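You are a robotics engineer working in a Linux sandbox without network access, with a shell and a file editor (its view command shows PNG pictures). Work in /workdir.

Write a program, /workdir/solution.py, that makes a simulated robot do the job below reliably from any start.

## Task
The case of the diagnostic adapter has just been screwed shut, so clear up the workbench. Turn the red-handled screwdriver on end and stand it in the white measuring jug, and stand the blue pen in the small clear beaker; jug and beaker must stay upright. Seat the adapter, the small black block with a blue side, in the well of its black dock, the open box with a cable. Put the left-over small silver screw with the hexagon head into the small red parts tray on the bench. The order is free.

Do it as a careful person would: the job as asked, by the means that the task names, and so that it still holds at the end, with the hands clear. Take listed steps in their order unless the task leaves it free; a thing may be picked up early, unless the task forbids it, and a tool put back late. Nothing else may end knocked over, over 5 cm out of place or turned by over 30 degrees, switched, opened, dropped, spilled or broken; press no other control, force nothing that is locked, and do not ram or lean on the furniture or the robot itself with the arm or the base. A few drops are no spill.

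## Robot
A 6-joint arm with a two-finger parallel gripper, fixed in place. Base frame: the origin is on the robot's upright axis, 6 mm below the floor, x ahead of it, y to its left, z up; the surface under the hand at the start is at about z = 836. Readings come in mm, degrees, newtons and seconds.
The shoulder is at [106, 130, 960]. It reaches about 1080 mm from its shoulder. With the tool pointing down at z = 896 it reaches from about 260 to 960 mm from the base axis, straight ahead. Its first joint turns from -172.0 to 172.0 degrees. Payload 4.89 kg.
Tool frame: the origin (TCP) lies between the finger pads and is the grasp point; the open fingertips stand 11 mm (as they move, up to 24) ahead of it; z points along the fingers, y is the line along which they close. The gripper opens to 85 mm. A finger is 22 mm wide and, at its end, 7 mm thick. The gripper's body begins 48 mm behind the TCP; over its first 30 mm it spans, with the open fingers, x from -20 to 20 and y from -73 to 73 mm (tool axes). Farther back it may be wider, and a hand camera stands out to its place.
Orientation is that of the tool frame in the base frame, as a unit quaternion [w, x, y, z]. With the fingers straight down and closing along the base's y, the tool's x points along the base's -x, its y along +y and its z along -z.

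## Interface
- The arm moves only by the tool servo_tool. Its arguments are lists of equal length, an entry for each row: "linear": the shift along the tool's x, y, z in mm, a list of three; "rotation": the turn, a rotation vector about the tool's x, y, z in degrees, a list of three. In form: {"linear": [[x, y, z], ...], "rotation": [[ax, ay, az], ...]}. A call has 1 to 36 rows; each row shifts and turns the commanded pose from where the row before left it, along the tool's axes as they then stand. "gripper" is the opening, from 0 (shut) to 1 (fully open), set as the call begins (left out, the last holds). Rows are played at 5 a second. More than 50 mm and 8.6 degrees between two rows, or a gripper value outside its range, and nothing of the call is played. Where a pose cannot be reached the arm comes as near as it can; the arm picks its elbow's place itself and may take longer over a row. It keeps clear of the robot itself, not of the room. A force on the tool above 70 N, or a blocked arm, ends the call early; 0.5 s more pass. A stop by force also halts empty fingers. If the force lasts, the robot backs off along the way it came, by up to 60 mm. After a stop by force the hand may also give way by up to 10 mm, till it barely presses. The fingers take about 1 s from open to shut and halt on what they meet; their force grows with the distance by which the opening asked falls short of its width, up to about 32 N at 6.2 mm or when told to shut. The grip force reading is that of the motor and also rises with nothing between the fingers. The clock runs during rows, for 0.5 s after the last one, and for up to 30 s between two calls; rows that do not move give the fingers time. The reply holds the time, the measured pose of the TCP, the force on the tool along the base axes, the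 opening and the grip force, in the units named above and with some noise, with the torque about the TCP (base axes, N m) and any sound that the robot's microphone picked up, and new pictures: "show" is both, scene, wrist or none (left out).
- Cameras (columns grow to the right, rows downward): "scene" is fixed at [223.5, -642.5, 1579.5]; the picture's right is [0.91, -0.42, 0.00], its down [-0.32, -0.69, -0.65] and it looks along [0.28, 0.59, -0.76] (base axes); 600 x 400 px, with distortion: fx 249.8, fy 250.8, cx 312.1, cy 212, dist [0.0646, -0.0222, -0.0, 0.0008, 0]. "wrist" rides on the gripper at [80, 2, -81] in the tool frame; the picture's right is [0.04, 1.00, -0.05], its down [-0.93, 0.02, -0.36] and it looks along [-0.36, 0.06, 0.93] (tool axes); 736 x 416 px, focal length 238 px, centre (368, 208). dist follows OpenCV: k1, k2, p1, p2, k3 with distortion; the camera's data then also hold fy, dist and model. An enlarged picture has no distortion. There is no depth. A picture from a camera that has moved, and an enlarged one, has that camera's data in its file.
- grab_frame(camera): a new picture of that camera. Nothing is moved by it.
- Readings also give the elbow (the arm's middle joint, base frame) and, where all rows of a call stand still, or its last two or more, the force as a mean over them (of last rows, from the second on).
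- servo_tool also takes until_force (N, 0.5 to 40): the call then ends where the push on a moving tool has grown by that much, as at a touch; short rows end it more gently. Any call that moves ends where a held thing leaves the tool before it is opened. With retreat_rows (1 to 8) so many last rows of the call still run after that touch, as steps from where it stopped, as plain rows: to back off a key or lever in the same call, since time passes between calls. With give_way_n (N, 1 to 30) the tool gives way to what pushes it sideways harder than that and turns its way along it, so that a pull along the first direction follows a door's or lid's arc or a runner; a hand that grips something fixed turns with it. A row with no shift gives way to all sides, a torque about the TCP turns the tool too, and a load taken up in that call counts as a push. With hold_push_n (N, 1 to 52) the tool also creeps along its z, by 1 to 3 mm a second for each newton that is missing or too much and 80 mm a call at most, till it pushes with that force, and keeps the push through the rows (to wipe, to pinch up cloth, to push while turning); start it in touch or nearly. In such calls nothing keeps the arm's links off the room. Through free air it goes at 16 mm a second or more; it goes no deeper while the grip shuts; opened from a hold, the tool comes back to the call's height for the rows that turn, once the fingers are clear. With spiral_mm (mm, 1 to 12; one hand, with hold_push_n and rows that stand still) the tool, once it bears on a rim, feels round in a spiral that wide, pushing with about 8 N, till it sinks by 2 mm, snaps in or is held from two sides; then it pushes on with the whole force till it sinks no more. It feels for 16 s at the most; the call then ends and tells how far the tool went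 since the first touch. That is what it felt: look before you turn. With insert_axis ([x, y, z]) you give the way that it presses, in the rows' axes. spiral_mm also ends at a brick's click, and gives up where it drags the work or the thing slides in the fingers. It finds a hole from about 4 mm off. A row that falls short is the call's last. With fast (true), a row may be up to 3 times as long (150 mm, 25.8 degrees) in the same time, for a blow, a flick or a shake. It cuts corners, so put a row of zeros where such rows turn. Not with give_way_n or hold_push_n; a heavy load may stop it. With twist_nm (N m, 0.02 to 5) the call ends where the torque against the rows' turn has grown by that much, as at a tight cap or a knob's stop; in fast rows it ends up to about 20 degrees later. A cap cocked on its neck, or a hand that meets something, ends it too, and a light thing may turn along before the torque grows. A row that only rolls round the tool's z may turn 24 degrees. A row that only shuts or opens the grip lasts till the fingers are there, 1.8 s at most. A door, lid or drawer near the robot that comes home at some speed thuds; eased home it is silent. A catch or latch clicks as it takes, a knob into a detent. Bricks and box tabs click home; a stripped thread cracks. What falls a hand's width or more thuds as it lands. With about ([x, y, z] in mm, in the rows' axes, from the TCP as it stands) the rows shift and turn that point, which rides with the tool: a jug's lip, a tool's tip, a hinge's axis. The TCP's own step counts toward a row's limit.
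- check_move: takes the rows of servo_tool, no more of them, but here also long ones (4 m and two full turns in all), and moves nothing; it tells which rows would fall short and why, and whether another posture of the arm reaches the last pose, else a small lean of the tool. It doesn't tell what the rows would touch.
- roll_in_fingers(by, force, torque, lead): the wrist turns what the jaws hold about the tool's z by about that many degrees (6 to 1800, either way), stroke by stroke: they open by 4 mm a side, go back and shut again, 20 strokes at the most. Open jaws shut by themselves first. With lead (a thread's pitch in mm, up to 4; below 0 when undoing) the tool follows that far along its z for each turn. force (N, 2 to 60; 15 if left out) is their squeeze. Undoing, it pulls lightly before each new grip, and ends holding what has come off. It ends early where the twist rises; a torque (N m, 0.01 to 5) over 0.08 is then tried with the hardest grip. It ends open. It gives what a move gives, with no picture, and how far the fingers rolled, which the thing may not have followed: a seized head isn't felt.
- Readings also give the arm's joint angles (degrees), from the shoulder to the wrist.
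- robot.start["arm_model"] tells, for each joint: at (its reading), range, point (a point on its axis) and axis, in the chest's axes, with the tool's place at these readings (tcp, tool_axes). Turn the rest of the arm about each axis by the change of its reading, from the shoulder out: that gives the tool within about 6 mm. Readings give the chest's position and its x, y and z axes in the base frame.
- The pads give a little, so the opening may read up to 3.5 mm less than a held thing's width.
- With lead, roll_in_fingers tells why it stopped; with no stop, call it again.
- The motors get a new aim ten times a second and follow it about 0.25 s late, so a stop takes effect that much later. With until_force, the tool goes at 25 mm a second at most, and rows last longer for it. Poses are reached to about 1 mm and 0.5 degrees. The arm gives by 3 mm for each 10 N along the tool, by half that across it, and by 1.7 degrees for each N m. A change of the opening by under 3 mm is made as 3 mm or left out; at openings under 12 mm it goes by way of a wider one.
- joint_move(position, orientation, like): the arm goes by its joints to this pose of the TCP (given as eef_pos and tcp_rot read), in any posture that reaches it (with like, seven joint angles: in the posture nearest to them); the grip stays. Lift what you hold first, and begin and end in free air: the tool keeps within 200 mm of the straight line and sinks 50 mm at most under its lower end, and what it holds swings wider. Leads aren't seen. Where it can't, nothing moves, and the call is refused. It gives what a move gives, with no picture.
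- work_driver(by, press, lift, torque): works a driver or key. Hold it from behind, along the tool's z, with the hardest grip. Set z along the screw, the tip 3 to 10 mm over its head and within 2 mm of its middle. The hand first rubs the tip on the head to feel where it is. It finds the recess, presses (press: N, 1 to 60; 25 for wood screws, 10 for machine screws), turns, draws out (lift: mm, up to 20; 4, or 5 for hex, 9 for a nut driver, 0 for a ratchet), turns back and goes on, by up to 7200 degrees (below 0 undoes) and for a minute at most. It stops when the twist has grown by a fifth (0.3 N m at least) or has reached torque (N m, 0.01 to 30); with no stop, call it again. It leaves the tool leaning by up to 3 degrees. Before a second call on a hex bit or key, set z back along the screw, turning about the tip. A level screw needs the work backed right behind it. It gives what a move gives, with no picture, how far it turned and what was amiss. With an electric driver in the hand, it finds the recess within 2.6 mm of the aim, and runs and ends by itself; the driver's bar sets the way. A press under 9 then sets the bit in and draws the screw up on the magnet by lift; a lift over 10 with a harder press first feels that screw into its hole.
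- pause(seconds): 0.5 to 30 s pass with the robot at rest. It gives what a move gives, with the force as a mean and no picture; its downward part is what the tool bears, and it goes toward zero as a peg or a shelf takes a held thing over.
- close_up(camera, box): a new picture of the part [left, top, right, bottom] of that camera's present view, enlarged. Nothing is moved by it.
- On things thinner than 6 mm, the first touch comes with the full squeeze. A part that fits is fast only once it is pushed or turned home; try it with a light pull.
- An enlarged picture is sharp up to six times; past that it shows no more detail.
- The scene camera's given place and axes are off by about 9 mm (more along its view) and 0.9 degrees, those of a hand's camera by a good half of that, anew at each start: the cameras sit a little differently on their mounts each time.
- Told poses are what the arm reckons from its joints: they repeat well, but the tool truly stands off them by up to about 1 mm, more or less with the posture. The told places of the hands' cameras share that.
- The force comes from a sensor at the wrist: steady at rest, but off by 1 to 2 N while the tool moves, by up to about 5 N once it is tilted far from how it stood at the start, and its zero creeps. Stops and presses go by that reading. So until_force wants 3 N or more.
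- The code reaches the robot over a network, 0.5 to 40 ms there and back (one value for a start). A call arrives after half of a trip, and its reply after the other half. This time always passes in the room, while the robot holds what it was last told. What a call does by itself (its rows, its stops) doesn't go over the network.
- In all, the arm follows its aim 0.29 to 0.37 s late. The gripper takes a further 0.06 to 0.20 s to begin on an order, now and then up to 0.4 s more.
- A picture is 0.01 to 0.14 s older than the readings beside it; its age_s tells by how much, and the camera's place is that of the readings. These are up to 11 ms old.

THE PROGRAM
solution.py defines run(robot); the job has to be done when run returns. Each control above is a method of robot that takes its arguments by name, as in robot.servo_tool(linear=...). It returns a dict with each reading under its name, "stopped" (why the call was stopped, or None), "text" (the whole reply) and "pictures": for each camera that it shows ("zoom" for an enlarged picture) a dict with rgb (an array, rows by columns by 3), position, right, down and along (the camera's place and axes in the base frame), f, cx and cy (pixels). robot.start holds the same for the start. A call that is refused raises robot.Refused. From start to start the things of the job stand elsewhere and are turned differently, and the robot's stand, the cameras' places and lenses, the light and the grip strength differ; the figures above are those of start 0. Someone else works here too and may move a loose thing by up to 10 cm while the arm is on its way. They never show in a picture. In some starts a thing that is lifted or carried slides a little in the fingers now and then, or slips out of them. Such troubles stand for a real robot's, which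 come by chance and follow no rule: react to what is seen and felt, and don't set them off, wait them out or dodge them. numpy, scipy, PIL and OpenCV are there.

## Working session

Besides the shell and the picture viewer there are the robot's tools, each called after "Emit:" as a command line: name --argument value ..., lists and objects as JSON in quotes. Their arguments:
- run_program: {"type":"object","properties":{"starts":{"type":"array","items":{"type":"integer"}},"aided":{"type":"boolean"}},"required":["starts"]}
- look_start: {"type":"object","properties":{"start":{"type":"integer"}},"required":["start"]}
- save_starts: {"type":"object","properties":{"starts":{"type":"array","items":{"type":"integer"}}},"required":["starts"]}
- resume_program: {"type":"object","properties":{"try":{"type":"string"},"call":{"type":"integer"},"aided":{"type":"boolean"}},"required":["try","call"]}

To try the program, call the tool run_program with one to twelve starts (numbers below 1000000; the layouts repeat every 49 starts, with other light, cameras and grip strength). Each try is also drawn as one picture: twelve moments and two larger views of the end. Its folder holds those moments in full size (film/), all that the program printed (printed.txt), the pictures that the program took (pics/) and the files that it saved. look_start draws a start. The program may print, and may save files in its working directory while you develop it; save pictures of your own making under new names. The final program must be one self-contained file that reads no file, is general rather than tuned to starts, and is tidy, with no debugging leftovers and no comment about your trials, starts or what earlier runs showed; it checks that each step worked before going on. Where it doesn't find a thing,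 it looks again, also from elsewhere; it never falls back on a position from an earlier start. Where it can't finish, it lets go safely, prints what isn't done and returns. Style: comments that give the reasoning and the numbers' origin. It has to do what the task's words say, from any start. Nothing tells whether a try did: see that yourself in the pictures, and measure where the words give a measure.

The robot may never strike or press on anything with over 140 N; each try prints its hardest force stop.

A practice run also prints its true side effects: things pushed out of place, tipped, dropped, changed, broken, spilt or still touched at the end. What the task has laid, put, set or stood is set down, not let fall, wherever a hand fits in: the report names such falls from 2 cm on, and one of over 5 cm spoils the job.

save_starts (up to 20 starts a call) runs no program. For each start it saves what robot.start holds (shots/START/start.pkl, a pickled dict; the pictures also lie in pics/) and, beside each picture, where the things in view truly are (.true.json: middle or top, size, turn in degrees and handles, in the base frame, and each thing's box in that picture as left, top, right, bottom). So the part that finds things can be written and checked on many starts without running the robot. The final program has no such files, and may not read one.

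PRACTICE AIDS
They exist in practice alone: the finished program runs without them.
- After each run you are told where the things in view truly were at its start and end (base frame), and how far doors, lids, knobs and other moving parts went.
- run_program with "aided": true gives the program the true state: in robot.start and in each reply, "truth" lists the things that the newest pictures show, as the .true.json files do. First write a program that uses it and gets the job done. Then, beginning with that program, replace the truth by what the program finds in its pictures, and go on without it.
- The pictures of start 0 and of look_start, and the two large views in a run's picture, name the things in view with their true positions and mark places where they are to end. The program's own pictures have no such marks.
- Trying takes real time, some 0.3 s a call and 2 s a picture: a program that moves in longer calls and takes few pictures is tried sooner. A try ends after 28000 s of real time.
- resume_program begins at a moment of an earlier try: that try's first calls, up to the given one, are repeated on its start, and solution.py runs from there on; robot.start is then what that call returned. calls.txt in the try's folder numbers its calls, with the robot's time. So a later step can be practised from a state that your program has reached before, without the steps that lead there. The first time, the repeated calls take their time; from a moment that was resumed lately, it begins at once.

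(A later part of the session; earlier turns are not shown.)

```bash
cd /workdir && cat src/60_room.py src/70_chores.py
```

```text
# --------------------------------------------------------------------------- keeping clear

class Solid:
    """The box round some points (given in a frame), its upright edges rounded as far as the points allow."""

    def __init__(self, frame, points):
        low, high = np.min(points, 0), np.max(points, 0)
        self.inward, self.half = inverse(frame @ shift(*(low + high) / 2)), (high - low) / 2
        short_of_corner = (self.half - abs(points - (low + high) / 2))[:, :2].sum(1).min()
        self.rounding = min(short_of_corner / (2 - np.sqrt(2)), *self.half[:2])

    def distance(self, points):
        """How far points lie outside; below 0 inside."""
        x, y, z = np.moveaxis(abs(apply(self.inward, points)) - self.half, -1, 0)
        for_corner = self._beyond(x + self.rounding, y + self.rounding) - self.rounding
        return self._beyond(for_corner, z)

    @staticmethod
    def _beyond(a, b):
        return np.sqrt(np.maximum(a, 0) ** 2 + np.maximum(b, 0) ** 2) + np.minimum(np.maximum(a, b), 0)


class Room:
    """The bench, what stands round it, and where the things on it were last seen."""

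    # Corners in the bench's frame: the wall, the socket rail on it with its plugs, the cabinets
    # at either end, and the tool trolley in front.
    SURROUNDINGS = [[(725, -900, -900), (1500, 2500, 2000)], [(590, -900, 490), (1500, 2500, 780)],
                    [(-900, 1600, -900), (1500, 2500, 2000)], [(-900, -900, -900), (1500, -30, 2000)],
                    [(-900, 1050, -900), (-30, 2500, 110)]]
    # Tall things first, as they hide others; the screw last, as glints on the others look like it.
    KINDS = [COMPUTER, BOTTLE, JUG, BEAKER, TRAY, REMOTE, DOCK, STAMP, ADAPTER, SCREWDRIVER, PEN, SCREW]

    def __init__(self, bench):
        self.bench, self.height = bench, bench[2, 3]
        self.places = {}
        self.fallen = set()  # things that slipped out: their places are mere guesses, and they may lie anyhow
        self.refuted = {kind: [] for kind in self.KINDS}  # where each seemed to be till a closer look was taken
        self.plan = Plan(bench, (-30, 0), BENCH, 2)
        self.bare = np.zeros(self.plan.shape, np.float32)

    def take_stock(self, views, kinds=KINDS):
        """Find things in pictures of the whole bench, and how far each spot is from things that are not tracked."""
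        bare = self.plan.most(views, "wood", 2) > 0.5
        for kind in self.KINDS:
            if kind in kinds:
                score, place = find(kind, views, self.plan, self.possible(kind, self.refuted[kind]))
                # From so far off, a poor match for the screw is still worth a closer look.
                if score > kind.least_score / (3 if kind is SCREW else 1):
                    self.places[kind] = place
                else:
                    self.refuted[kind].clear()
            if kind in self.places and kind not in self.fallen:
                bare |= self.plan.footprint([apply(self.places[kind], piece) for piece in kind.pieces], 10)
                self.mask(views, kind, kind.pieces)
        bare = np.pad(bare[1:-1, 1:-1], 1).astype(np.uint8)
        self.bare = cv2.distanceTransform(bare, cv2.DIST_L2, 5) * self.plan.cell

    def mask(self, views, kind, pieces):
        """Leave a known thing out of views, so that it is not taken for another one."""
        for view, piece in itertools.product(views, pieces):
            view.hide(apply(self.places[kind], piece), 2 + kind.rest / 25)

    def possible(self, kind, refuted=()):
        """A test of whether a thing can rest at a pose: on the bench, and not where another one is."""
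        solids, inward = self.solids([kind, *self.fallen]), inverse(self.bench)

        def test(place):
            foot = place[:3, 3] + (0, 0, 8 - kind.rest)
            return (apply(inward, [foot])[0, 0] > -10 and all(solid.distance([foot])[0] > 0 for solid in solids)
                    and all(length((place - other)[:3, 3]) > 15 for other in refuted))
        return test

    def solids(self, ignore=()):
        return [Solid(self.bench, corners) for corners in self.SURROUNDINGS] + [
            Solid(place, piece) for kind, place in self.places.items() if kind not in ignore
            for piece in kind.hollow or kind.pieces]


@dataclass
class Load:
    """A thing in the hand: its pose in the tool frame, the gap that frees it, and a close-up of it in that pose."""
    kind: Kind
    grip: np.ndarray
    opening: float
    look: View = None

    @property
    def pieces(self):
        return [apply(self.grip, piece) for piece in self.kind.pieces]

    @property
    def end(self):
        """The frame at that end of its first part which is on the camera's side, x pointing outward."""
        facing = turn("z", 0 if self.grip[0, 0] > 0 else 180)
        return self.grip @ facing @ shift(apply(facing, self.kind.pieces[0])[:, 0].max())

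    @property
    def spheres(self):
        radius = 1.15 * self.kind.rest + 2
        reach = self.kind.size[0] / 2 - 0.7 * radius
        middles = apply(self.grip, vector(np.linspace(-reach, reach, 9), 0, 0))
        return np.column_stack([middles, np.full(len(middles), radius)])


class Planner:
    """Picks poses and routes that the arm reaches and that keep it clear of the room and of itself."""

    # Room to spare on the way, and the least height there: the things that are not tracked are lower.
    SPARE, FLOOR = 20.0, 25.0

    def __init__(self, arm, room):
        self.arm, self.room, self.kinematics = arm, room, arm.kinematics

    def clearance(self, joints, gap, load=None, ignore=(), floor=FLOOR):
        """For each posture, the least distance from arm, hand and load to anything else."""
        hand = np.vstack([hand_spheres(gap, self.arm.camera)] + ([load.spheres] if load else []))
        middles, radii = apply(self.kinematics.tool_pose(joints), hand[:, :3]), hand[:, 3]
        links = self.kinematics.links(joints)

        def off(capsules):
            # The robot's own shape is known exactly, so these distances count threefold.
            return 3 * np.min([(distance_to_segment(middles, start, end) - radii).min(1) - radius
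                               for start, end, radius in capsules], 0)

        least = off(links[:5])
        for (start, end, radius), shares in zip(links[1:], (np.linspace(0.5, 1, 4), (0, 1), np.linspace(0, 1, 13),
                                                            *[np.linspace(0, 1, 5)] * 3)):
            middles = np.hstack([middles, start + (end - start) * np.array(shares)[:, None]])
            radii = np.r_[radii, np.full(len(shares), radius + 6)]
        least = np.minimum(least, off(Kinematics.POST))
        above = (middles[..., 2] - radii).min(1) - self.room.height
        # With no floor the fingertips may come down to the bench, and then nothing else may.
        least = np.minimum(least, above - floor if floor else 10 * (above + 5))
        for solid in self.room.solids(ignore):
            least = np.minimum(least, (solid.distance(middles) - radii).min(1))
        return least

    def merits(self, stages, gap, **options):
        """Rate ways to go through the same few stages (stages x ways x 4 x 4); -inf where it cannot be done."""
        # The tool does not turn between stages, so the mean of two poses is the one half way.
        joints, reached = self.kinematics.joints_for(np.concatenate([stages, (stages[1:] + stages[:-1]) / 2]))
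        fits = reached.all(0) & (np.ptp(joints, axis=0).max(-1) < 60)
        merits = np.full(len(fits), -np.inf)
        if fits.any():
            joints, limits = joints[:, fits], self.kinematics.limits
            room = np.min([self.clearance(stage, gap, **options) for stage in joints], 0)
            slack = np.minimum(joints - limits[:, 0], limits[:, 1] - joints).min((0, 2))
            # The first millimetres of room and degrees of slack are worth the most.
            merits[fits] = np.where(room > -2, -40 * np.exp(-np.maximum(room, -2) / 8) - 15 * np.exp(-slack / 6), -np.inf)
        return merits

    def route(self, goal, gap, load=None):
        """Postures through which the joints can turn evenly from here to a tool pose."""
        kinematics = self.kinematics
        last, reached = kinematics.joints_for(goal)
        if not reached:
            raise Setback("a pose is out of reach")
        ends = np.array([self.arm.joints, last])
        # Stops on offer: either end raised, drawn in or swung aside, as it is or with the tool upright.
        end, up, inward, aside = combinations((0, 1), (0, 60, 150, 260), (0, 110, 260), (-9, 0, 9))
        bearing = np.radians(ends[end, 0])
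        stops, reached = kinematics.joints_for(shift(-inward * np.cos(bearing), -inward * np.sin(bearing), up)
                                               @ kinematics.tool_pose(ends)[end])
        stops[:, 0] += aside
        stops = stops[reached]
        upright = stops.copy()
        upright[:, 3], upright[:, 4] = stops[:, 1] + stops[:, 2], 90
        nodes = np.vstack([ends, stops, upright[upright[:, 3] < kinematics.limits[3, 1]]])
        spare = np.minimum(self.clearance(nodes, gap, load), self.SPARE)
        kept = np.r_[True, True, spare[2:] >= self.SPARE]
        nodes, spare = nodes[kept], spare[kept]
        # About how many mm the hand moves for a degree of each joint; each stop costs as much as 100 mm.
        spans = length((nodes[:, None] - nodes) * (11, 11, 8, 5, 5, 4))
        costs, proven = spans + 100, set()
        for _ in range(400):
            totals, before = dijkstra(costs, indices=0, return_predecessors=True)
            if np.isinf(totals[1]):
                break
            chain = [1]
            while chain[0]:
                chain.insert(0, before[chain[0]])
            for a, b in set(zip(chain, chain[1:])) - proven:
                shares = np.linspace(0, 1, int(spans[a, b] / 15) + 2)
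                # Out of a tight spot, the room has to grow by a tenth of the way gone.
                needed = np.minimum(spare[a] + 0.1 * spans[a, b] * shares, spare[b] + 0.1 * spans[a, b] * (1 - shares))
                room = self.clearance(nodes[a] + shares[:, None] * (nodes[b] - nodes[a]), gap, load)
                if (room < np.minimum(needed, self.SPARE) - 3).any():
                    costs[a, b] = costs[b, a] = np.inf
                    break
                proven.add((a, b))
            else:
                return list(nodes[chain[1:]])
        raise Setback("no clear way for the arm")

    def viewpoint(self, points, gap, unlike=(), aslant=0):
        """A tool pose from which the camera sees points well: about so far aslant, and not as from the eyes `unlike`."""
        middle = (points.min(0) + points.max(0)) / 2
        outward = heading_of(middle - self.kinematics.root)
        distance, slant, sideways, roll = combinations((230, 290, 360, 450), np.arange(-30, 46, 15),
                                                       np.arange(-40, 41, 20), np.arange(-150, 151, 30))
        sights = shift(*middle) @ turn("z", outward) @ turn("x", sideways) @ turn("y", 180 - slant) @ shift(z=-distance)
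        # Half way between the picture's edge and the fingertips, the camera looks 10 degrees off the tool's axis.
        poses = sights @ turn("z", roll) @ turn("y", 10) @ shift(*-self.arm.camera[:3, 3])
        eyes = sights[:, :3, 3]
        shown = self.arm.in_sight(apply(inverse(poses), points), gap)
        lines = middle + (eyes - middle)[:, None] * np.linspace(0.1, 1, 19)[:, None]
        in_front = np.min([solid.distance(lines).min(1) for solid in self.room.solids()
                           if solid.half[2] > 20 and solid.distance(middle[None])[0] > 0], 0)
        effort = length(self.kinematics.joints_for(poses)[0] - self.arm.joints)
        merits = (self.merits(poses[None], gap, floor=70) + 60 * shown.mean(1) + 60 * ramp(in_front, -20, 40)
                  - 0.04 * distance - 0.25 * abs(np.hypot(slant, sideways) - aslant) - 0.04 * effort)
        if unlike:
            apart = np.min([length(unit(eyes - middle) - unit(eye - middle)) for eye in unlike], 0)
            merits += 40 * ramp(apart, 0, 0.6 + aslant / 100)
        if np.isinf(merits.max()):
            raise Setback("no place to look from")
        return poses[merits.argmax()]


# --------------------------------------------------------------------------- ways to take and to put

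# The hand comes down on a thing, and lifts it, by this much; on thin things the fingertips skim the bench.
LIFT, SKIM = 55.0, 1.0


@dataclass
class Grasp:
    """A tool pose in a thing's frame, the thing's width there, and how much less it is liked than the best."""
    tool: np.ndarray
    width: float
    cost: float

    @property
    def opening(self):
        # 7 mm to spare on each side: things are seen to within 2, and may lie 20 from each other.
        return min(self.width + 14, FULL_GAP)


def grasp(kind, aim, heading, tilt, width, lowest, cost):
    """Fingers that point at `aim`, tilted toward `heading`, their lowest corner so far above the thing's foot."""
    sine, cosine = np.sin(np.radians(tilt)), np.cos(np.radians(tilt))
    back = fingertip(width) + (lowest + PAD_HALF_WIDTH * abs(sine) - kind.rest - aim[2]) / cosine
    return Grasp(shift(*aim) @ turn("z", heading) @ turn("y", -tilt) @ turn("x", 180) @ shift(z=-back), width, cost)


def rod_grasps(rod, marks, tilts, lowest):
    """Grasps at some marks near a rod's blunt end; the first mark and the first tilt are liked best.

    Every degree that the fingers tilt toward the point is one less that the hand has to lie over
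    when the rod stands, and brings the point farther into the camera's view; but it leaves less
    of the pads on the rod. The camera is on the point's side unless the wrist cannot turn so.
    """
    return [grasp(rod, (x, 0, 0), heading, -tilt if heading else tilt, 2 * rod.rest, lowest,
                  0.3 * abs(x - marks[0]) + 0.4 * abs(tilt - tilts[0]) + (20 if heading else 0))
            for x, tilt, heading in itertools.product(marks, tilts, (0, 180))]


@dataclass
class Ways:
    """Ways to put a thing down: for each its pose at rest, the pose that it comes from, and a cost."""
    rests: np.ndarray
    hovers: np.ndarray
    costs: np.ndarray
    upended: bool = False

    def at(self, frame):
        return Ways(frame @ self.rests, frame @ self.hovers, self.costs, self.upended)

    def stages(self, grip):
        """The tool's poses when it holds the thing so: before, as it lets go, and after."""
        hovers, rests = self.hovers @ inverse(grip), self.rests @ inverse(grip)
        # The fingers leave a standing rod sideways, and rise above its end.
        return np.array([hovers, rests, shift(z=45) @ rests @ shift(z=-40) if self.upended else hovers])


def standing_ways(rod, vessel, most_lean):
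    """Ways to stand a rod point down in a vessel, in the vessel's frame.

    Leaning it away from the hand keeps the hand more upright and leaves it little way to topple.
    Where the hand does not fit in all the way, the rod may slide down its last 15 mm by itself.
    """
    lean, bearing, roll, above = combinations(most_lean * np.array([1, 0.6, 0.1]), np.arange(0, 360, 12),
                                              np.arange(-90, 91, 30), (0, 15))
    depth = vessel.size[2] - VESSEL_FLOOR
    # As much room is left at the point as at the rim.
    aside = depth * np.tan(np.radians(lean)) / 2 + (rod.rest - 5) / 2 * lean / most_lean
    upended = turn("y", 90 + lean) @ turn("x", 180 + roll) @ shift(-rod.size[0] / 2)
    # The point comes in through the middle of the mouth, from 25 mm above it.
    return Ways(turn("z", bearing) @ shift(-aside, 0, VESSEL_FLOOR + above - vessel.rest) @ upended,
                turn("z", bearing) @ shift(aside * 25 / depth, 0, vessel.rest + 25) @ upended,
                0.8 * (most_lean - lean) + 0.06 * abs(roll) + 0.9 * above, upended=True)


def straight_down(rests, costs=0):
    return Ways(rests, shift(z=LIFT) @ rests, costs + np.zeros(len(rests)))


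@dataclass(eq=False)
class Chore:
    """A thing, its home, the ways to take it and the ways to put it there (in the home's frame)."""
    thing: Kind
    home: Kind
    grasps: list
    ways: Ways


CHORES = [
    # The well is 23 mm deep, so the fingers stay 27 above the adapter's foot. Taken by its ends it
    # leaves them just 2.5 mm a side; that is for places that the arm reaches in no other way.
    Chore(ADAPTER, DOCK,
          [grasp(ADAPTER, (0, 0, 13), heading, tilt, 80 if heading % 180 else 46, 27,
                 0.2 * abs(tilt) + (25 if heading % 180 else 0))
           for heading in (0, 90, 180, 270) for tilt in range(-48, 49, 8)],
          straight_down(shift(z=WELL_FLOOR - DOCK.rest + ADAPTER.rest) @ turn("z", np.array([0, 180])))),
    Chore(SCREW, TRAY,
          [grasp(SCREW, (3, 0, -1.5), heading, tilt, 35 if heading % 180 else 13, SKIM,
                 0.5 * abs(tilt) + (20 if heading % 180 else 0))
           for heading in (0, 90, 180, 270) for tilt in range(-32, 33, 8)],
          straight_down(shift(z=TRAY_FLOOR - TRAY.rest + SCREW.rest) @ turn("z", np.arange(0, 360, 15)))),
    Chore(PEN, BEAKER, rod_grasps(PEN, (-32, -50), (20, -10, 5, 30, 40), SKIM), standing_ways(PEN, BEAKER, 20)),
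    Chore(SCREWDRIVER, JUG, rod_grasps(SCREWDRIVER, (-56, -74), (34, -10, 5, 20, 44), 2.5),
          standing_ways(SCREWDRIVER, JUG, 22)),
]
```

```bash
cd /workdir && cat src/80_job.py; cat dev/trace.py dev/build.sh
```

```text
# --------------------------------------------------------------------------- the job

# The bench's top as the task gives it; the true height is found from the pictures.
ROUGH_HEIGHT = 836.0
# Hand poses for looking the bench over: x and y on it, height, heading and tilt. The right half
# comes first, as the trolley on the left can pass for wood until more of the bench is seen.
SURVEY = [(130, 550, 390, 0, -5), (130, 330, 420, -5, 25), (250, 450, 420, -80, 10), (390, 520, 390, 0, 18),
          (390, 860, 380, -25, 18), (330, 1020, 400, 70, 12), (150, 1080, 420, 25, -8), (150, 800, 420, 0, 5)]
# Nearly shut, the fingers hide the least.
LOOKING_GAP = 4.0
# A touch; the force reading is off by up to 2 N while the tool moves.
TOUCH = 4.0


class Job:
    def __init__(self, robot):
        self.arm = Arm(robot)
        self.room = self.planner = self.load = None
        self.way_out = None  # the pose to back out to while the hand is down among the things
        self.doubted = {}  # where things were when they last seemed to have been moved
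        self.start = self.arm.pose
        self.chance = np.random.default_rng(0)

    # ---- looking

    def get_bearings(self):
        """Look the bench over from high above anything on it, and find the camera's mount and all things."""
        arm = self.arm
        views = [arm.view()]
        for stop in SURVEY:
            joints, reached = arm.kinematics.joints_for(self.survey_pose(find_bench(views, ROUGH_HEIGHT), *stop))
            # So high up, the post's head lets the arm swing no farther to the right.
            joints[0] = max(joints[0], -90)
            if reached and not arm.glide([joints], gap=LOOKING_GAP):
                views.append(arm.view())
        arm.mount, height = calibrate(views, ROUGH_HEIGHT)
        for view in views:
            view.pose = view.told @ arm.mount
        self.room = Room(find_bench(views, height))
        self.planner = Planner(arm, self.room)
        self.room.take_stock(views)
        # The hand does not go down while something that it could knock over is unaccounted for.
        missing = [kind for kind in Room.KINDS if kind not in self.room.places and kind.rest > 20]
        if missing:
            self.search(missing)

    def survey_pose(self, bench, x, y, height, heading, tilt):
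        goal, root = bench @ shift(x, y, height) @ turn("z", heading) @ turn("y", 180 - tilt), self.arm.kinematics.root
        # At this height the arm reaches from 420 to 660 mm out.
        out = (goal[:3, 3] - root)[:2]
        goal[:2, 3] = root[:2] + unit(out) * np.clip(length(out), 420, 660)
        return goal

    def search(self, kinds):
        """Look the whole bench over again for some things, from other places than before."""
        views = []
        for stop in SURVEY[::-1]:
            goal = self.survey_pose(self.room.bench, *stop + self.chance.uniform(-1, 1, 5) * (60, 90, 0, 30, 5))
            with contextlib.suppress(Setback):
                self.travel(goal, LOOKING_GAP)
                views.append(self.arm.view())
        self.room.take_stock(views or [self.arm.view()], kinds)

    def look_at(self, place, size, earlier, aslant=0):
        """Go and take a picture of a box and what is round it, from another side than the earlier ones."""
        near, wide = (apply(place, block(size + (2 * margin, 2 * margin, 0), 30)) for margin in (50, 110))
        eyes = [view.eye for view in earlier]
        self.travel(self.planner.viewpoint(near, LOOKING_GAP, eyes, aslant), LOOKING_GAP)
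        return self.arm.view(wide)

    def find_near(self, kind, place, views, margin):
        """The thing's pose if the views show it within a margin of a place, else None."""
        room, half = self.room, kind.size[0] / 2 + margin
        for other in set(room.places) - {kind, *room.fallen}:
            room.mask(views[-1:], other, other.hollow or other.pieces)
        plan = Plan(shift(*place[:2, 3], room.height), (-half, -half), (half, half), 1 if kind is SCREW else 2)
        score, seen = find(kind, views, plan, room.possible(kind), place, kind in room.fallen and len(views) > 1)
        return seen if score > kind.least_score else None

    def locate(self, kind):
        """Go and see where a thing is now; give the views that show it."""
        places = self.room.places
        for _ in range(2):
            if kind not in places:
                self.search([kind])
            views = []
            while kind in places and len(views) < 3:
                place = places[kind]
                views.append(self.look_at(place, kind.size + (120, 120, 0) if kind in self.room.fallen else kind.size, views))
                seen = self.find_near(kind, place, views, 200 if kind in self.room.fallen else 125)
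                if seen is not None:
                    places[kind] = seen
                    # One view tells that it has stayed; a new place, or the adapter's close fit, takes two.
                    if len(views) > 1 or (length((seen - place)[:3, 3]) < 8 and kind not in (ADAPTER, *self.room.fallen)):
                        return views
            if kind in places:
                self.room.refuted[kind].append(places.pop(kind))
        raise Setback(f"the {kind.name} is nowhere to be seen")

    def adapter_is_upright(self, views):
        """Whether its label is on top. If not, its pose is rolled onto the side that the label is not on."""
        place = self.room.places[ADAPTER]
        rolls = [place @ shift(z=(ADAPTER.size[1] - ADAPTER.size[2]) / 2) @ turn("x", roll) for roll in (90, -90)]
        for more in (True, True, False):
            for lying in (place, *rolls):
                if any(length(label_offset(lying, view)) < 8 for view in views):
                    self.room.places[ADAPTER] = lying
                    return lying is place
            if more:
                views = [*views, self.look_at(place, ADAPTER.size, views, aslant=40)]
        # With no label in sight, a quarter turn either way brings it out.
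        self.room.places[ADAPTER] = rolls[0]
        return False

    def doubt(self, kind):
        """Give up the step, as a thing seems to have moved; unless it seemed so before and was found to be there."""
        place, before = self.room.places[kind], self.doubted.get(kind)
        if before is None or length((place - before)[:3, 3]) > 6:
            self.doubted[kind] = place
            raise Setback(f"the {kind.name} seems to have been moved")

    def confirm(self, kind):
        """From right above a thing, make sure that it is still there; seen aslant, shadows shift it by up to 8 mm."""
        place = self.room.places[kind]
        seen = self.find_near(kind, place, [self.arm.view(apply(place, block(kind.size + (80, 80, 0))))], 40)
        if seen is None or length((seen - place)[:3, 3]) > 12:
            self.doubt(kind)

    def confirm_home(self, home):
        """Look past the load, and make sure that no bare wood shows where its home should be."""
        view = self.arm.view()
        for piece in self.load.pieces:
            view.hide(apply(self.arm.pose, piece), 6)
        points = home.pieces[0]
        inside = apply(self.room.places[home], points * (1 - 4 / abs(points).max(0)))
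        covered = cv2.fillConvexPoly(np.zeros_like(view.open), view.outline(inside), 1) * view.open
        bare = (covered * view.tones["wood"]).sum() / (covered.sum() + 300)
        say('  home',home.name,int(covered.sum()),'%.2f'%bare)
        # The tray fills the picture, and the white balance then makes much of it look like wood.
        if bare > (0.8 if home is TRAY else 0.15):
            self.doubt(home)

    def look_at_load(self):
        """A close-up of the held rod, as a view in the tool frame."""
        view = self.arm.view(apply(self.arm.pose @ self.load.end, block((70, 30, 16), 0, (-13, 0, 0))))
        view.pose = self.arm.camera
        return view

    def load_has_slid(self):
        """Whether the held rod has moved in the hand since the last look; if so, allow for it."""
        load, look = self.load, self.look_at_load()
        pads = shift(z=fingertip(self.arm.gap) - load.kind.rest / 2)
        motion = slid_in_hand(load.kind, load.end, pads, load.look, look)
        # With the background its edges seem to move by a pixel, which makes up to 5 mm of distance.
        if length((motion @ load.end - load.end)[:3, 3]) < 7:
            return False
        load.grip, load.look = motion @ load.grip, look
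        return True

    def seen_at_home(self, chore, views):
        """The thing's pose if two views show it in its home, else None."""
        at = self.room.places[chore.home]
        if chore.thing is ADAPTER:
            # Were it 6 mm higher than seated, the views would differ on its label's place by over 3.
            place = at @ chore.ways.rests[0]
            first, second = (label_offset(place, view) for view in views)
            say('  label',np.round(first,1),np.round(second,1))
            return place if length(first - second) < 3.5 and length(first + second) / 2 < 9 else None
        if chore.thing is SCREW:
            floor = Plan(at @ shift(z=TRAY_FLOOR - TRAY.rest), (-95, -60), (95, 60), 1)
            score, place = best_of(match for view in views for match in screw_matches([view], floor))
        else:
            score, place = find_standing(chore.thing, chore.home, at, views)
        say('  athome %.2f'%score)
        return place if score > 0.55 else None

    def is_done(self, chore):
        """If a thing was last known to be near its home, go and see whether it is in it and the home upright."""
        thing, home, places = chore.thing, chore.home, self.room.places
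        if thing not in places or length((places[thing] - places[home])[:2, 3]) > home.size[0] / 2 + 30:
            return False
        views = []
        for _ in range(3):
            views.append(self.look_at(places[home] @ shift(z=home.rest / 2), home.size * (1, 1, 1.5), views))
            if len(views) > 1:
                places[home] = fit(home, places[home], views)
                place = self.seen_at_home(chore, views[-2:])
                say('  done?',thing.name,place is not None,'%.2f'%agreement(home, places[home], views))
                if place is not None and agreement(home, places[home], views) > 0.4:
                    places[thing] = place
                    return True
        return False

    # ---- moving

    def unless_stopped(self, stopped):
        """Give up the step if a move ended early or the load has gone."""
        if self.load and (self.arm.gap < 3 or "left the tool" in (stopped or "")):
            kind, place, self.load = self.load.kind, self.arm.pose @ self.load.grip, None
            below = shift(*place[:2, 3], self.room.height + kind.rest)
            self.room.places[kind] = below @ turn("z", heading_of(place[:3, 0]))
            self.room.fallen.add(kind)
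            raise Setback(f"the {kind.name} slipped out of the fingers")
        if stopped:
            raise Setback(f"a move ended early: {stopped}")

    def travel(self, goal, gap=None):
        route = self.planner.route(goal, max(self.arm.gap, gap or 0), self.load)
        self.unless_stopped(self.arm.glide(route, 0.6 if self.load else 1.0, gap))

    def feel(self, goal, gently=0):
        stopped = self.arm.feel(goal, TOUCH, gently)
        self.unless_stopped(None if "as much as was asked" in (stopped or "") else stopped)

    def lower(self, goal, beyond):
        """Feel the way down to a pose, or a few mm beyond it; give how far above it the hand came to rest."""
        self.way_out = self.arm.pose
        self.feel(shift(z=-beyond) @ goal, beyond + 6)
        return self.arm.pose[2, 3] - goal[2, 3]

    def back_out(self, *through):
        way, self.way_out = [*through, self.way_out], None
        self.unless_stopped(self.arm.follow(way, 0.4))

    # ---- handling

    def best_way(self, kind, ways, grip, opening):
        """The merit and the tool's stages of the best way to put down a thing that is held so."""
        stages = ways.stages(grip)
        merits = self.planner.merits(stages, opening, ignore=[kind], floor=0) - ways.costs
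        return merits.max(), stages[:, merits.argmax()]

    def choose_grasp(self, chore, ways):
        """The grasp that suits both where the thing lies and the ways to put it down."""
        kind, options = chore.thing, chore.grasps
        works = self.room.places[kind] @ np.array([option.tool for option in options])
        merits = [self.planner.merits(np.array([[work], [shift(z=LIFT) @ work]]), option.opening, ignore=[kind],
                                      floor=0)[0] - option.cost for work, option in zip(works, options)]
        rated = []
        for k in np.argsort(merits)[::-1]:
            # The fingers have to close on the level. Putting down only lowers a merit, so poor ones are skipped.
            if abs(works[k, 2, 1]) < 0.5 and merits[k] > best_of(rated)[0]:
                onward = self.best_way(kind, ways, inverse(options[k].tool), options[k].opening)[0]
                # A grasp that does not lead there still serves to lay the thing somewhere better.
                rated.append((merits[k] + max(onward, -200), options[k]))
        if not rated:
            raise Setback(f"the hand cannot get at the {kind.name}")
        return best_of(rated)[1]

    def take(self, kind, option):
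        """Take a thing with a grasp and lift it."""
        arm, places = self.arm, self.room.places
        work = places[kind] @ option.tool
        self.travel(shift(z=LIFT) @ work, option.opening)
        self.confirm(kind)
        self.unless_stopped(arm.follow([shift(z=LIFT - 10) @ work], 0.4, settle=0))
        # Thin things leave no room for the 2 mm by which the bench's height may be off, so touch it.
        thin = places[kind][2, 3] < self.room.height + 8
        short = self.lower(work, 6 if thin else 0)
        if short > (5 if kind in self.room.fallen else 3.5):
            raise Setback(f"the fingers met something on their way down to the {kind.name}")
        if thin:
            self.unless_stopped(arm.follow([shift(z=short + SKIM + 0.4) @ work], 0.2))
        if kind is ADAPTER:
            # Once they are shut on it, the black fingers cannot be told from it.
            self.unless_stopped(arm.follow([]))
            self.confirm(kind)
        arm.set_gap(0)
        place = arm.pose @ inverse(option.tool)
        # A rod that has been pushed along itself still fills the fingers, so see where it ends.
        seen = run_along(kind, place, [arm.view()], 90)[1] if kind in RODS else place
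        off = length((seen - place)[:3, 3])
        if off > 20 or not 0.8 * option.width - 4 < arm.gap < min(option.width + 6, option.opening - 2.5):
            arm.set_gap(option.opening)
            raise Setback(f"the fingers missed the {kind.name}")
        self.load = Load(kind, inverse(arm.pose) @ (seen if off > 5 else place), option.opening)
        if kind in RODS:
            self.load.look = self.look_at_load()
        del places[kind]
        self.room.fallen.discard(kind)
        self.back_out()

    def set_down(self, ways, home=None):
        """Carry the load to the best of some ways, lower it till it rests, let go and draw back."""
        arm, kind, opening = self.arm, self.load.kind, self.load.opening
        for _ in range(3):
            merit, (hover, rest, away) = self.best_way(kind, ways, self.load.grip, opening)
            if merit == -np.inf:
                raise Setback(f"the {kind.name} cannot be put down there as it is held")
            self.travel(hover)
            if not (kind in RODS and self.load_has_slid()):
                break
        else:
            raise Setback(f"the {kind.name} keeps sliding in the fingers")
        if home:
            self.confirm_home(home)
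        # Pressed on its point a rod would turn in the fingers, so it stops at the floor; the rest is felt down.
        short = self.lower(rest, 0 if ways.upended else 8)
        if home:
            self.confirm_home(home)
            if not (self.seat(hover, rest, short) if home is DOCK else short < 14):
                raise Setback(f"the {kind.name} did not go into the {home.name}")
        self.room.places[kind], self.load = arm.pose @ self.load.grip, None
        arm.set_gap(opening)
        self.way_out = away
        self.back_out(*[arm.pose @ shift(z=-30)] * ways.upended)

    def seat(self, hover, rest, short):
        """Get the adapter down to the well's floor if it has stopped short; tell whether it is there.

        The dock's cable may loop back over the well on its way to the wall. Brought in from inside
        that loop, just over the rim, the adapter pushes it off; so the corners away from the wall
        are tried first. Each sweep runs 2.5 mm past the middle, in case it was the rim that stopped
        it. Touching the rim also tells the adapter's height, should it have slid.
        """
        depth, axes = DOCK.size[2] - WELL_FLOOR, self.room.places[DOCK][:3, :3]
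        corners = vector(*combinations((-1, 1), (-1, 1)), 0)
        for corner in corners[np.argsort(corners @ axes.T @ self.room.bench[:3, 0])]:
            aside, past = shift(*axes @ (corner * (28, 48, 0))), shift(*axes @ (-2.5 * corner))
            stages = aside @ np.array([[hover], [shift(z=depth) @ rest]])
            if short > 2.5 and self.planner.merits(stages, self.arm.gap, ignore=[DOCK], floor=0)[0] > -np.inf:
                self.way_out = aside @ hover
                self.back_out(hover)
                rest = shift(z=self.lower(stages[1, 0], 8)) @ rest
                self.unless_stopped(self.arm.follow([shift(z=2) @ self.arm.pose], 0.2))
                self.feel(shift(z=depth + 2) @ past @ rest)
                short = self.lower(past @ rest, 8)
                say('  swept',corner.round(),'short %.1f'%short)
                self.way_out = hover
        return short <= 2.5

    def free_spots(self, kind, near):
        """Ways to lay a thing on bare wood, well clear of the others and not far from a pose."""
        room = self.room
        x, y, heading = combinations(np.arange(95, 480, 35), np.arange(200, 1400, 35), np.arange(0, 360, 30))
        rests = room.bench @ shift(x, y, kind.rest) @ turn("z", heading)
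        marks = apply(rests, vector(np.linspace(-0.5, 0.5, 7) * kind.size[0], 0, 0))
        free = np.min([sample(room.bare, room.plan.cells(marks))] + [solid.distance(marks) for solid in room.solids()],
                      (0, 2)) - kind.size[1] / 2
        costs = 60 * ramp(free, 50, 0) + 0.02 * length((rests - near)[:, :3, 3])
        chosen = np.argsort(costs)[:600]
        return straight_down(rests[chosen], costs[chosen])

    def empty_hand(self):
        """After a setback: back out, and lay down what the hand holds; failing that, right where it is."""
        for _ in range(3):
            with contextlib.suppress(Setback):
                if self.way_out is not None:
                    self.back_out()
                if self.load:
                    self.set_down(self.free_spots(self.load.kind, self.arm.pose))
        with contextlib.suppress(Setback):
            if self.load:
                self.lower(shift(z=self.room.height - self.arm.pose[2, 3]) @ self.arm.pose, 0)
                self.arm.set_gap(self.load.opening)
                self.load = None
                self.back_out()

    def do(self, chore):
        """One go at a chore; it ends in a Setback unless the thing is seen to be at home."""
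        thing, home, places = chore.thing, chore.home, self.room.places
        self.locate(home)
        if thing in self.room.fallen and self.is_done(chore):
            return
        views = self.locate(thing)
        if thing is ADAPTER and not self.adapter_is_upright(views):
            spots = self.free_spots(thing, places[thing])
            self.take(thing, self.choose_grasp(chore, spots))
            self.set_down(spots)
            raise Setback("the adapter had to be turned over first")
        ways = chore.ways.at(places[home])
        self.take(thing, self.choose_grasp(chore, ways))
        self.set_down(ways, home)
        if not self.is_done(chore):
            self.room.fallen.add(thing)
            raise Setback(f"the {thing.name} is not seen in the {home.name}")

    def attempt(self, chore):
        """Have a go at a chore and tell whether it is done. Either way the hand ends empty and in free air."""
        try:
            if self.room is None:
                self.get_bearings()
            self.do(chore)
            return True
        except Setback as setback:
            print(f"Setback: {setback}.")
            self.empty_hand()
            return False

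    def withdraw(self):
        with contextlib.suppress(Setback):
            if self.room:
                self.travel(self.start)


def run(robot):
    job, left = Job(robot), CHORES
    # What resists gets a second round, when the other things are out of its way.
    for _ in range(2):
        left = [chore for chore in left if not any(job.attempt(chore) for _ in range(4))]
    job.withdraw()
    for chore in left:
        print(f"Not done: the {chore.thing.name} is not in the {chore.home.name}.")
    if not left:
        print("All four things are seen to be in their places.")


# ---- dev tracing (not part of the final program)
import pickle,time
NAMES={'screwdriver':'screwdriver','pen':'pen','screw':'eight millimetre bolt','adapter':'diagnostic adapter','dock':'adapter dock','tray':'parts tray','jug':'measuring jug','beaker':'beaker','computer':'small computer','pump bottle':'sanitiser bottle','stamp':'rubber stamp'}
LOG=[]; TR={}; OUT=[]; CUR={}
def say(*a): OUT.append('%3d %5.1f '%(len(LOG)-1,CUR.get('t',0))+' '.join(str(x) for x in a))
class Proxy:
    def __init__(s,r): s.r=r; s.start=r.start; s.Refused=r.Refused; s.note('start',{},r.start)
    def note(s,name,k,rep):
        j=CUR.get('job'); e={**rep,'call':name,'args':k,'stage':CUR.get('stage')}
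        if j is not None and getattr(j,'room',None):
            e['belief']=dict(places={a.name:b for a,b in j.room.places.items()},mount=j.arm.mount,bench=j.room.bench,pose=j.arm.pose,gap=j.arm.gap,load=j.load and (j.load.kind.name,j.load.grip))
        e['pictures']={c:{**p,'rgb':cv2.imencode('.png',p['rgb'])[1]} for c,p in rep.get('pictures',{}).items()}
        LOG.append(e); CUR['t']=rep.get('time_s',CUR.get('t',0))
        if rep.get('stopped') and 'as much as was asked' not in rep['stopped']: say('   STOP:',rep['stopped'][:150])
        for t in rep.get('truth',[]) or []:
            if 'centre' in t:
                o=TR.get(t['name']); held=j is not None and j.load and NAMES[j.load.kind.name]==t['name']
                if o and not held and not(t.get('tilt',0)>40 and length(np.subtract(o['centre'],t['centre']))<14) and t['name'] not in('spanner','socket','dock lead') and length(np.subtract(o['centre'],t['centre']))>2.5: say('   MOVED',t['name'],o['centre'],'->',t['centre'],t.get('yaw'),t.get('tilt'))
                TR[t['name']]=t
                if held:
                    w,x,y,z=rep.get('tcp_rot',j.arm.reading['tcp_rot']); P=pose(Rotation.from_quat([x,y,z,w]).as_matrix(),rep.get('eef_pos',j.arm.reading['eef_pos']))@j.load.grip
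                    d=np.r_[apply(inverse(P),[t['centre']])[0],t.get('tilt',0)-np.degrees(np.arccos(np.clip(P[2,2],-1,1)))]
                    if abs(d-CUR.get('d',0)).max()>2.5: say('   INHAND off',np.round(d,1),'gap',rep.get('finger_gap')); CUR['d']=d
        if j is not None and not getattr(j,'load',None): CUR['d']=0
    def __getattr__(s,n):
        f=getattr(s.r,n)
        def g(**k):
            rep=f(**k); s.note(n,k,rep); return rep
        return g
def terr(kind,P):
    t=TR.get(NAMES.get(kind.name))
    if t is None or P is None: return '' if P is None else '@%.0f,%.0f'%tuple(P[:2,3])
    Q=shift(*t['centre'])@turn('z',t['yaw'])
    if kind is JUG: Q=Q@shift(21.5)@turn('z',180)
    if kind is COMPUTER: Q=Q@turn('z',90)
    m,s=step_between(Q,P); sym=kind.symmetry or 360
    return '(%.1f,%.1f'%tuple(m[:2])+('|%.0f)'%((s[2]+sym/2)%sym-sym/2) if kind.symmetry or kind is JUG else ')')
def wrap(owner,name,before=None,after=None):
    f=owner[name] if isinstance(owner,dict) else getattr(owner,name,None)
    if f is None: return
    def g(*a,**k):
        if before: before(*a,**k)
        t=time.process_time()
        try: r=f(*a,**k)
        except Setback as e:
            if not getattr(e,'told',0): say('  SETBACK',e); e.told=1
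            raise
        CUR['dt']=time.process_time()-t
        if after: after(r,*a,**k)
        return r
    owner.__setitem__(name,g) if isinstance(owner,dict) else setattr(owner,name,g)
wrap(Job,'__init__',lambda j,r:CUR.update(job=j))
def _nm(j,a): return getattr(getattr(a[0],'thing',a[0]),'name',None) or (str([k.name for k in a[0]]) if isinstance(a[0],list) else j.load.kind.name+('' if len(a)>1 else ' LAY'))
for _n in("take","set_down","locate","confirm","is_done","search"):
    wrap(Job,_n,lambda j,*a,_n=_n,**k:(CUR.update(stage=_n+' '+_nm(j,a)),_n in('take','set_down','search') and say(CUR['stage'].upper())))
wrap(globals(),'find',None,lambda r,k,*a:say('  find',k.name,'%.2f'%r[0],terr(k,r[1])))
wrap(Job,"choose_grasp",None,lambda r,j,*c:say('  grasp w',r.width,'x %.0f tilt %.0f'%(r.tool[0,3],np.degrees(np.arccos(-r.tool[2,2]))),'%.1fs'%CUR['dt']))
wrap(Planner,'route',None,lambda r,p,g,gap,load=None:say('  route',len(r),np.round(r[-1]).astype(int),'room %.0f'%p.clearance(r[-1][None],gap,load)[0],'%.1fs'%CUR['dt']))
wrap(Arm,'feel',None,lambda r,a,t,*x:say('  feel',np.round(a.pose[:3,3]-t[:3,3],1),'F',a.reading['force']))
wrap(Arm,'set_gap',None,lambda r,a,g:say('  gap',g,'->',a.gap))
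_run=run
def run(robot):
    try: _run(Proxy(robot))
    finally:
        pickle.dump(LOG,open('log.pkl','wb')); open('trace.txt','w').write('\n'.join(OUT)+'\n')
wrap(globals(),'slid_in_hand',None,lambda r,k,g,*a:say('  slid',np.round(np.ravel(step_between(g,r@g))[[0,2,4]],1)))
wrap(globals(),'run_along',None,lambda r,k,g,v,n:n>50 and say('  along',np.round(step_between(g,r[1])[0][0],1)))
#!/bin/bash
# usage: build.sh [extra dev files appended]
cd /workdir; cat src/*.py "$@" > solution.py; python -c "import ast;ast.parse(open('solution.py').read())"
```

```bash
cd /workdir && dev/build.sh dev/trace.py && cat dev/tr.sh && cat dev/ed.py && ls runs | tail -20
```

```text
#!/bin/bash
for r in "$@"; do echo "== $r"; grep -E 'SETBACK|MOVED|INHAND|STOP|LAY|SEARCH' $r/trace.txt | cut -c1-170; done
def sub(p,a,b):
    p='src/'+p+'.py'; s=open(p).read(); assert s.count(a)==1,(p,a,s.count(a)); open(p,'w').write(s.replace(a,b))
def cut(p,a,b,new):
    p='src/'+p+'.py'; s=open(p).read(); i=s.index(a); j=s.index(b,i) if b else len(s); open(p,'w').write(s[:i]+new+s[j:])
013_start12
013_start14
013_start15
013_start21
013_start27
013_start3
014_start27
015_start27
016_start13
016_start24
016_start25
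016_start27
016_start35
016_start38
017_start16
017_start17
017_start18
017_start19
017_start22
017_start26
```

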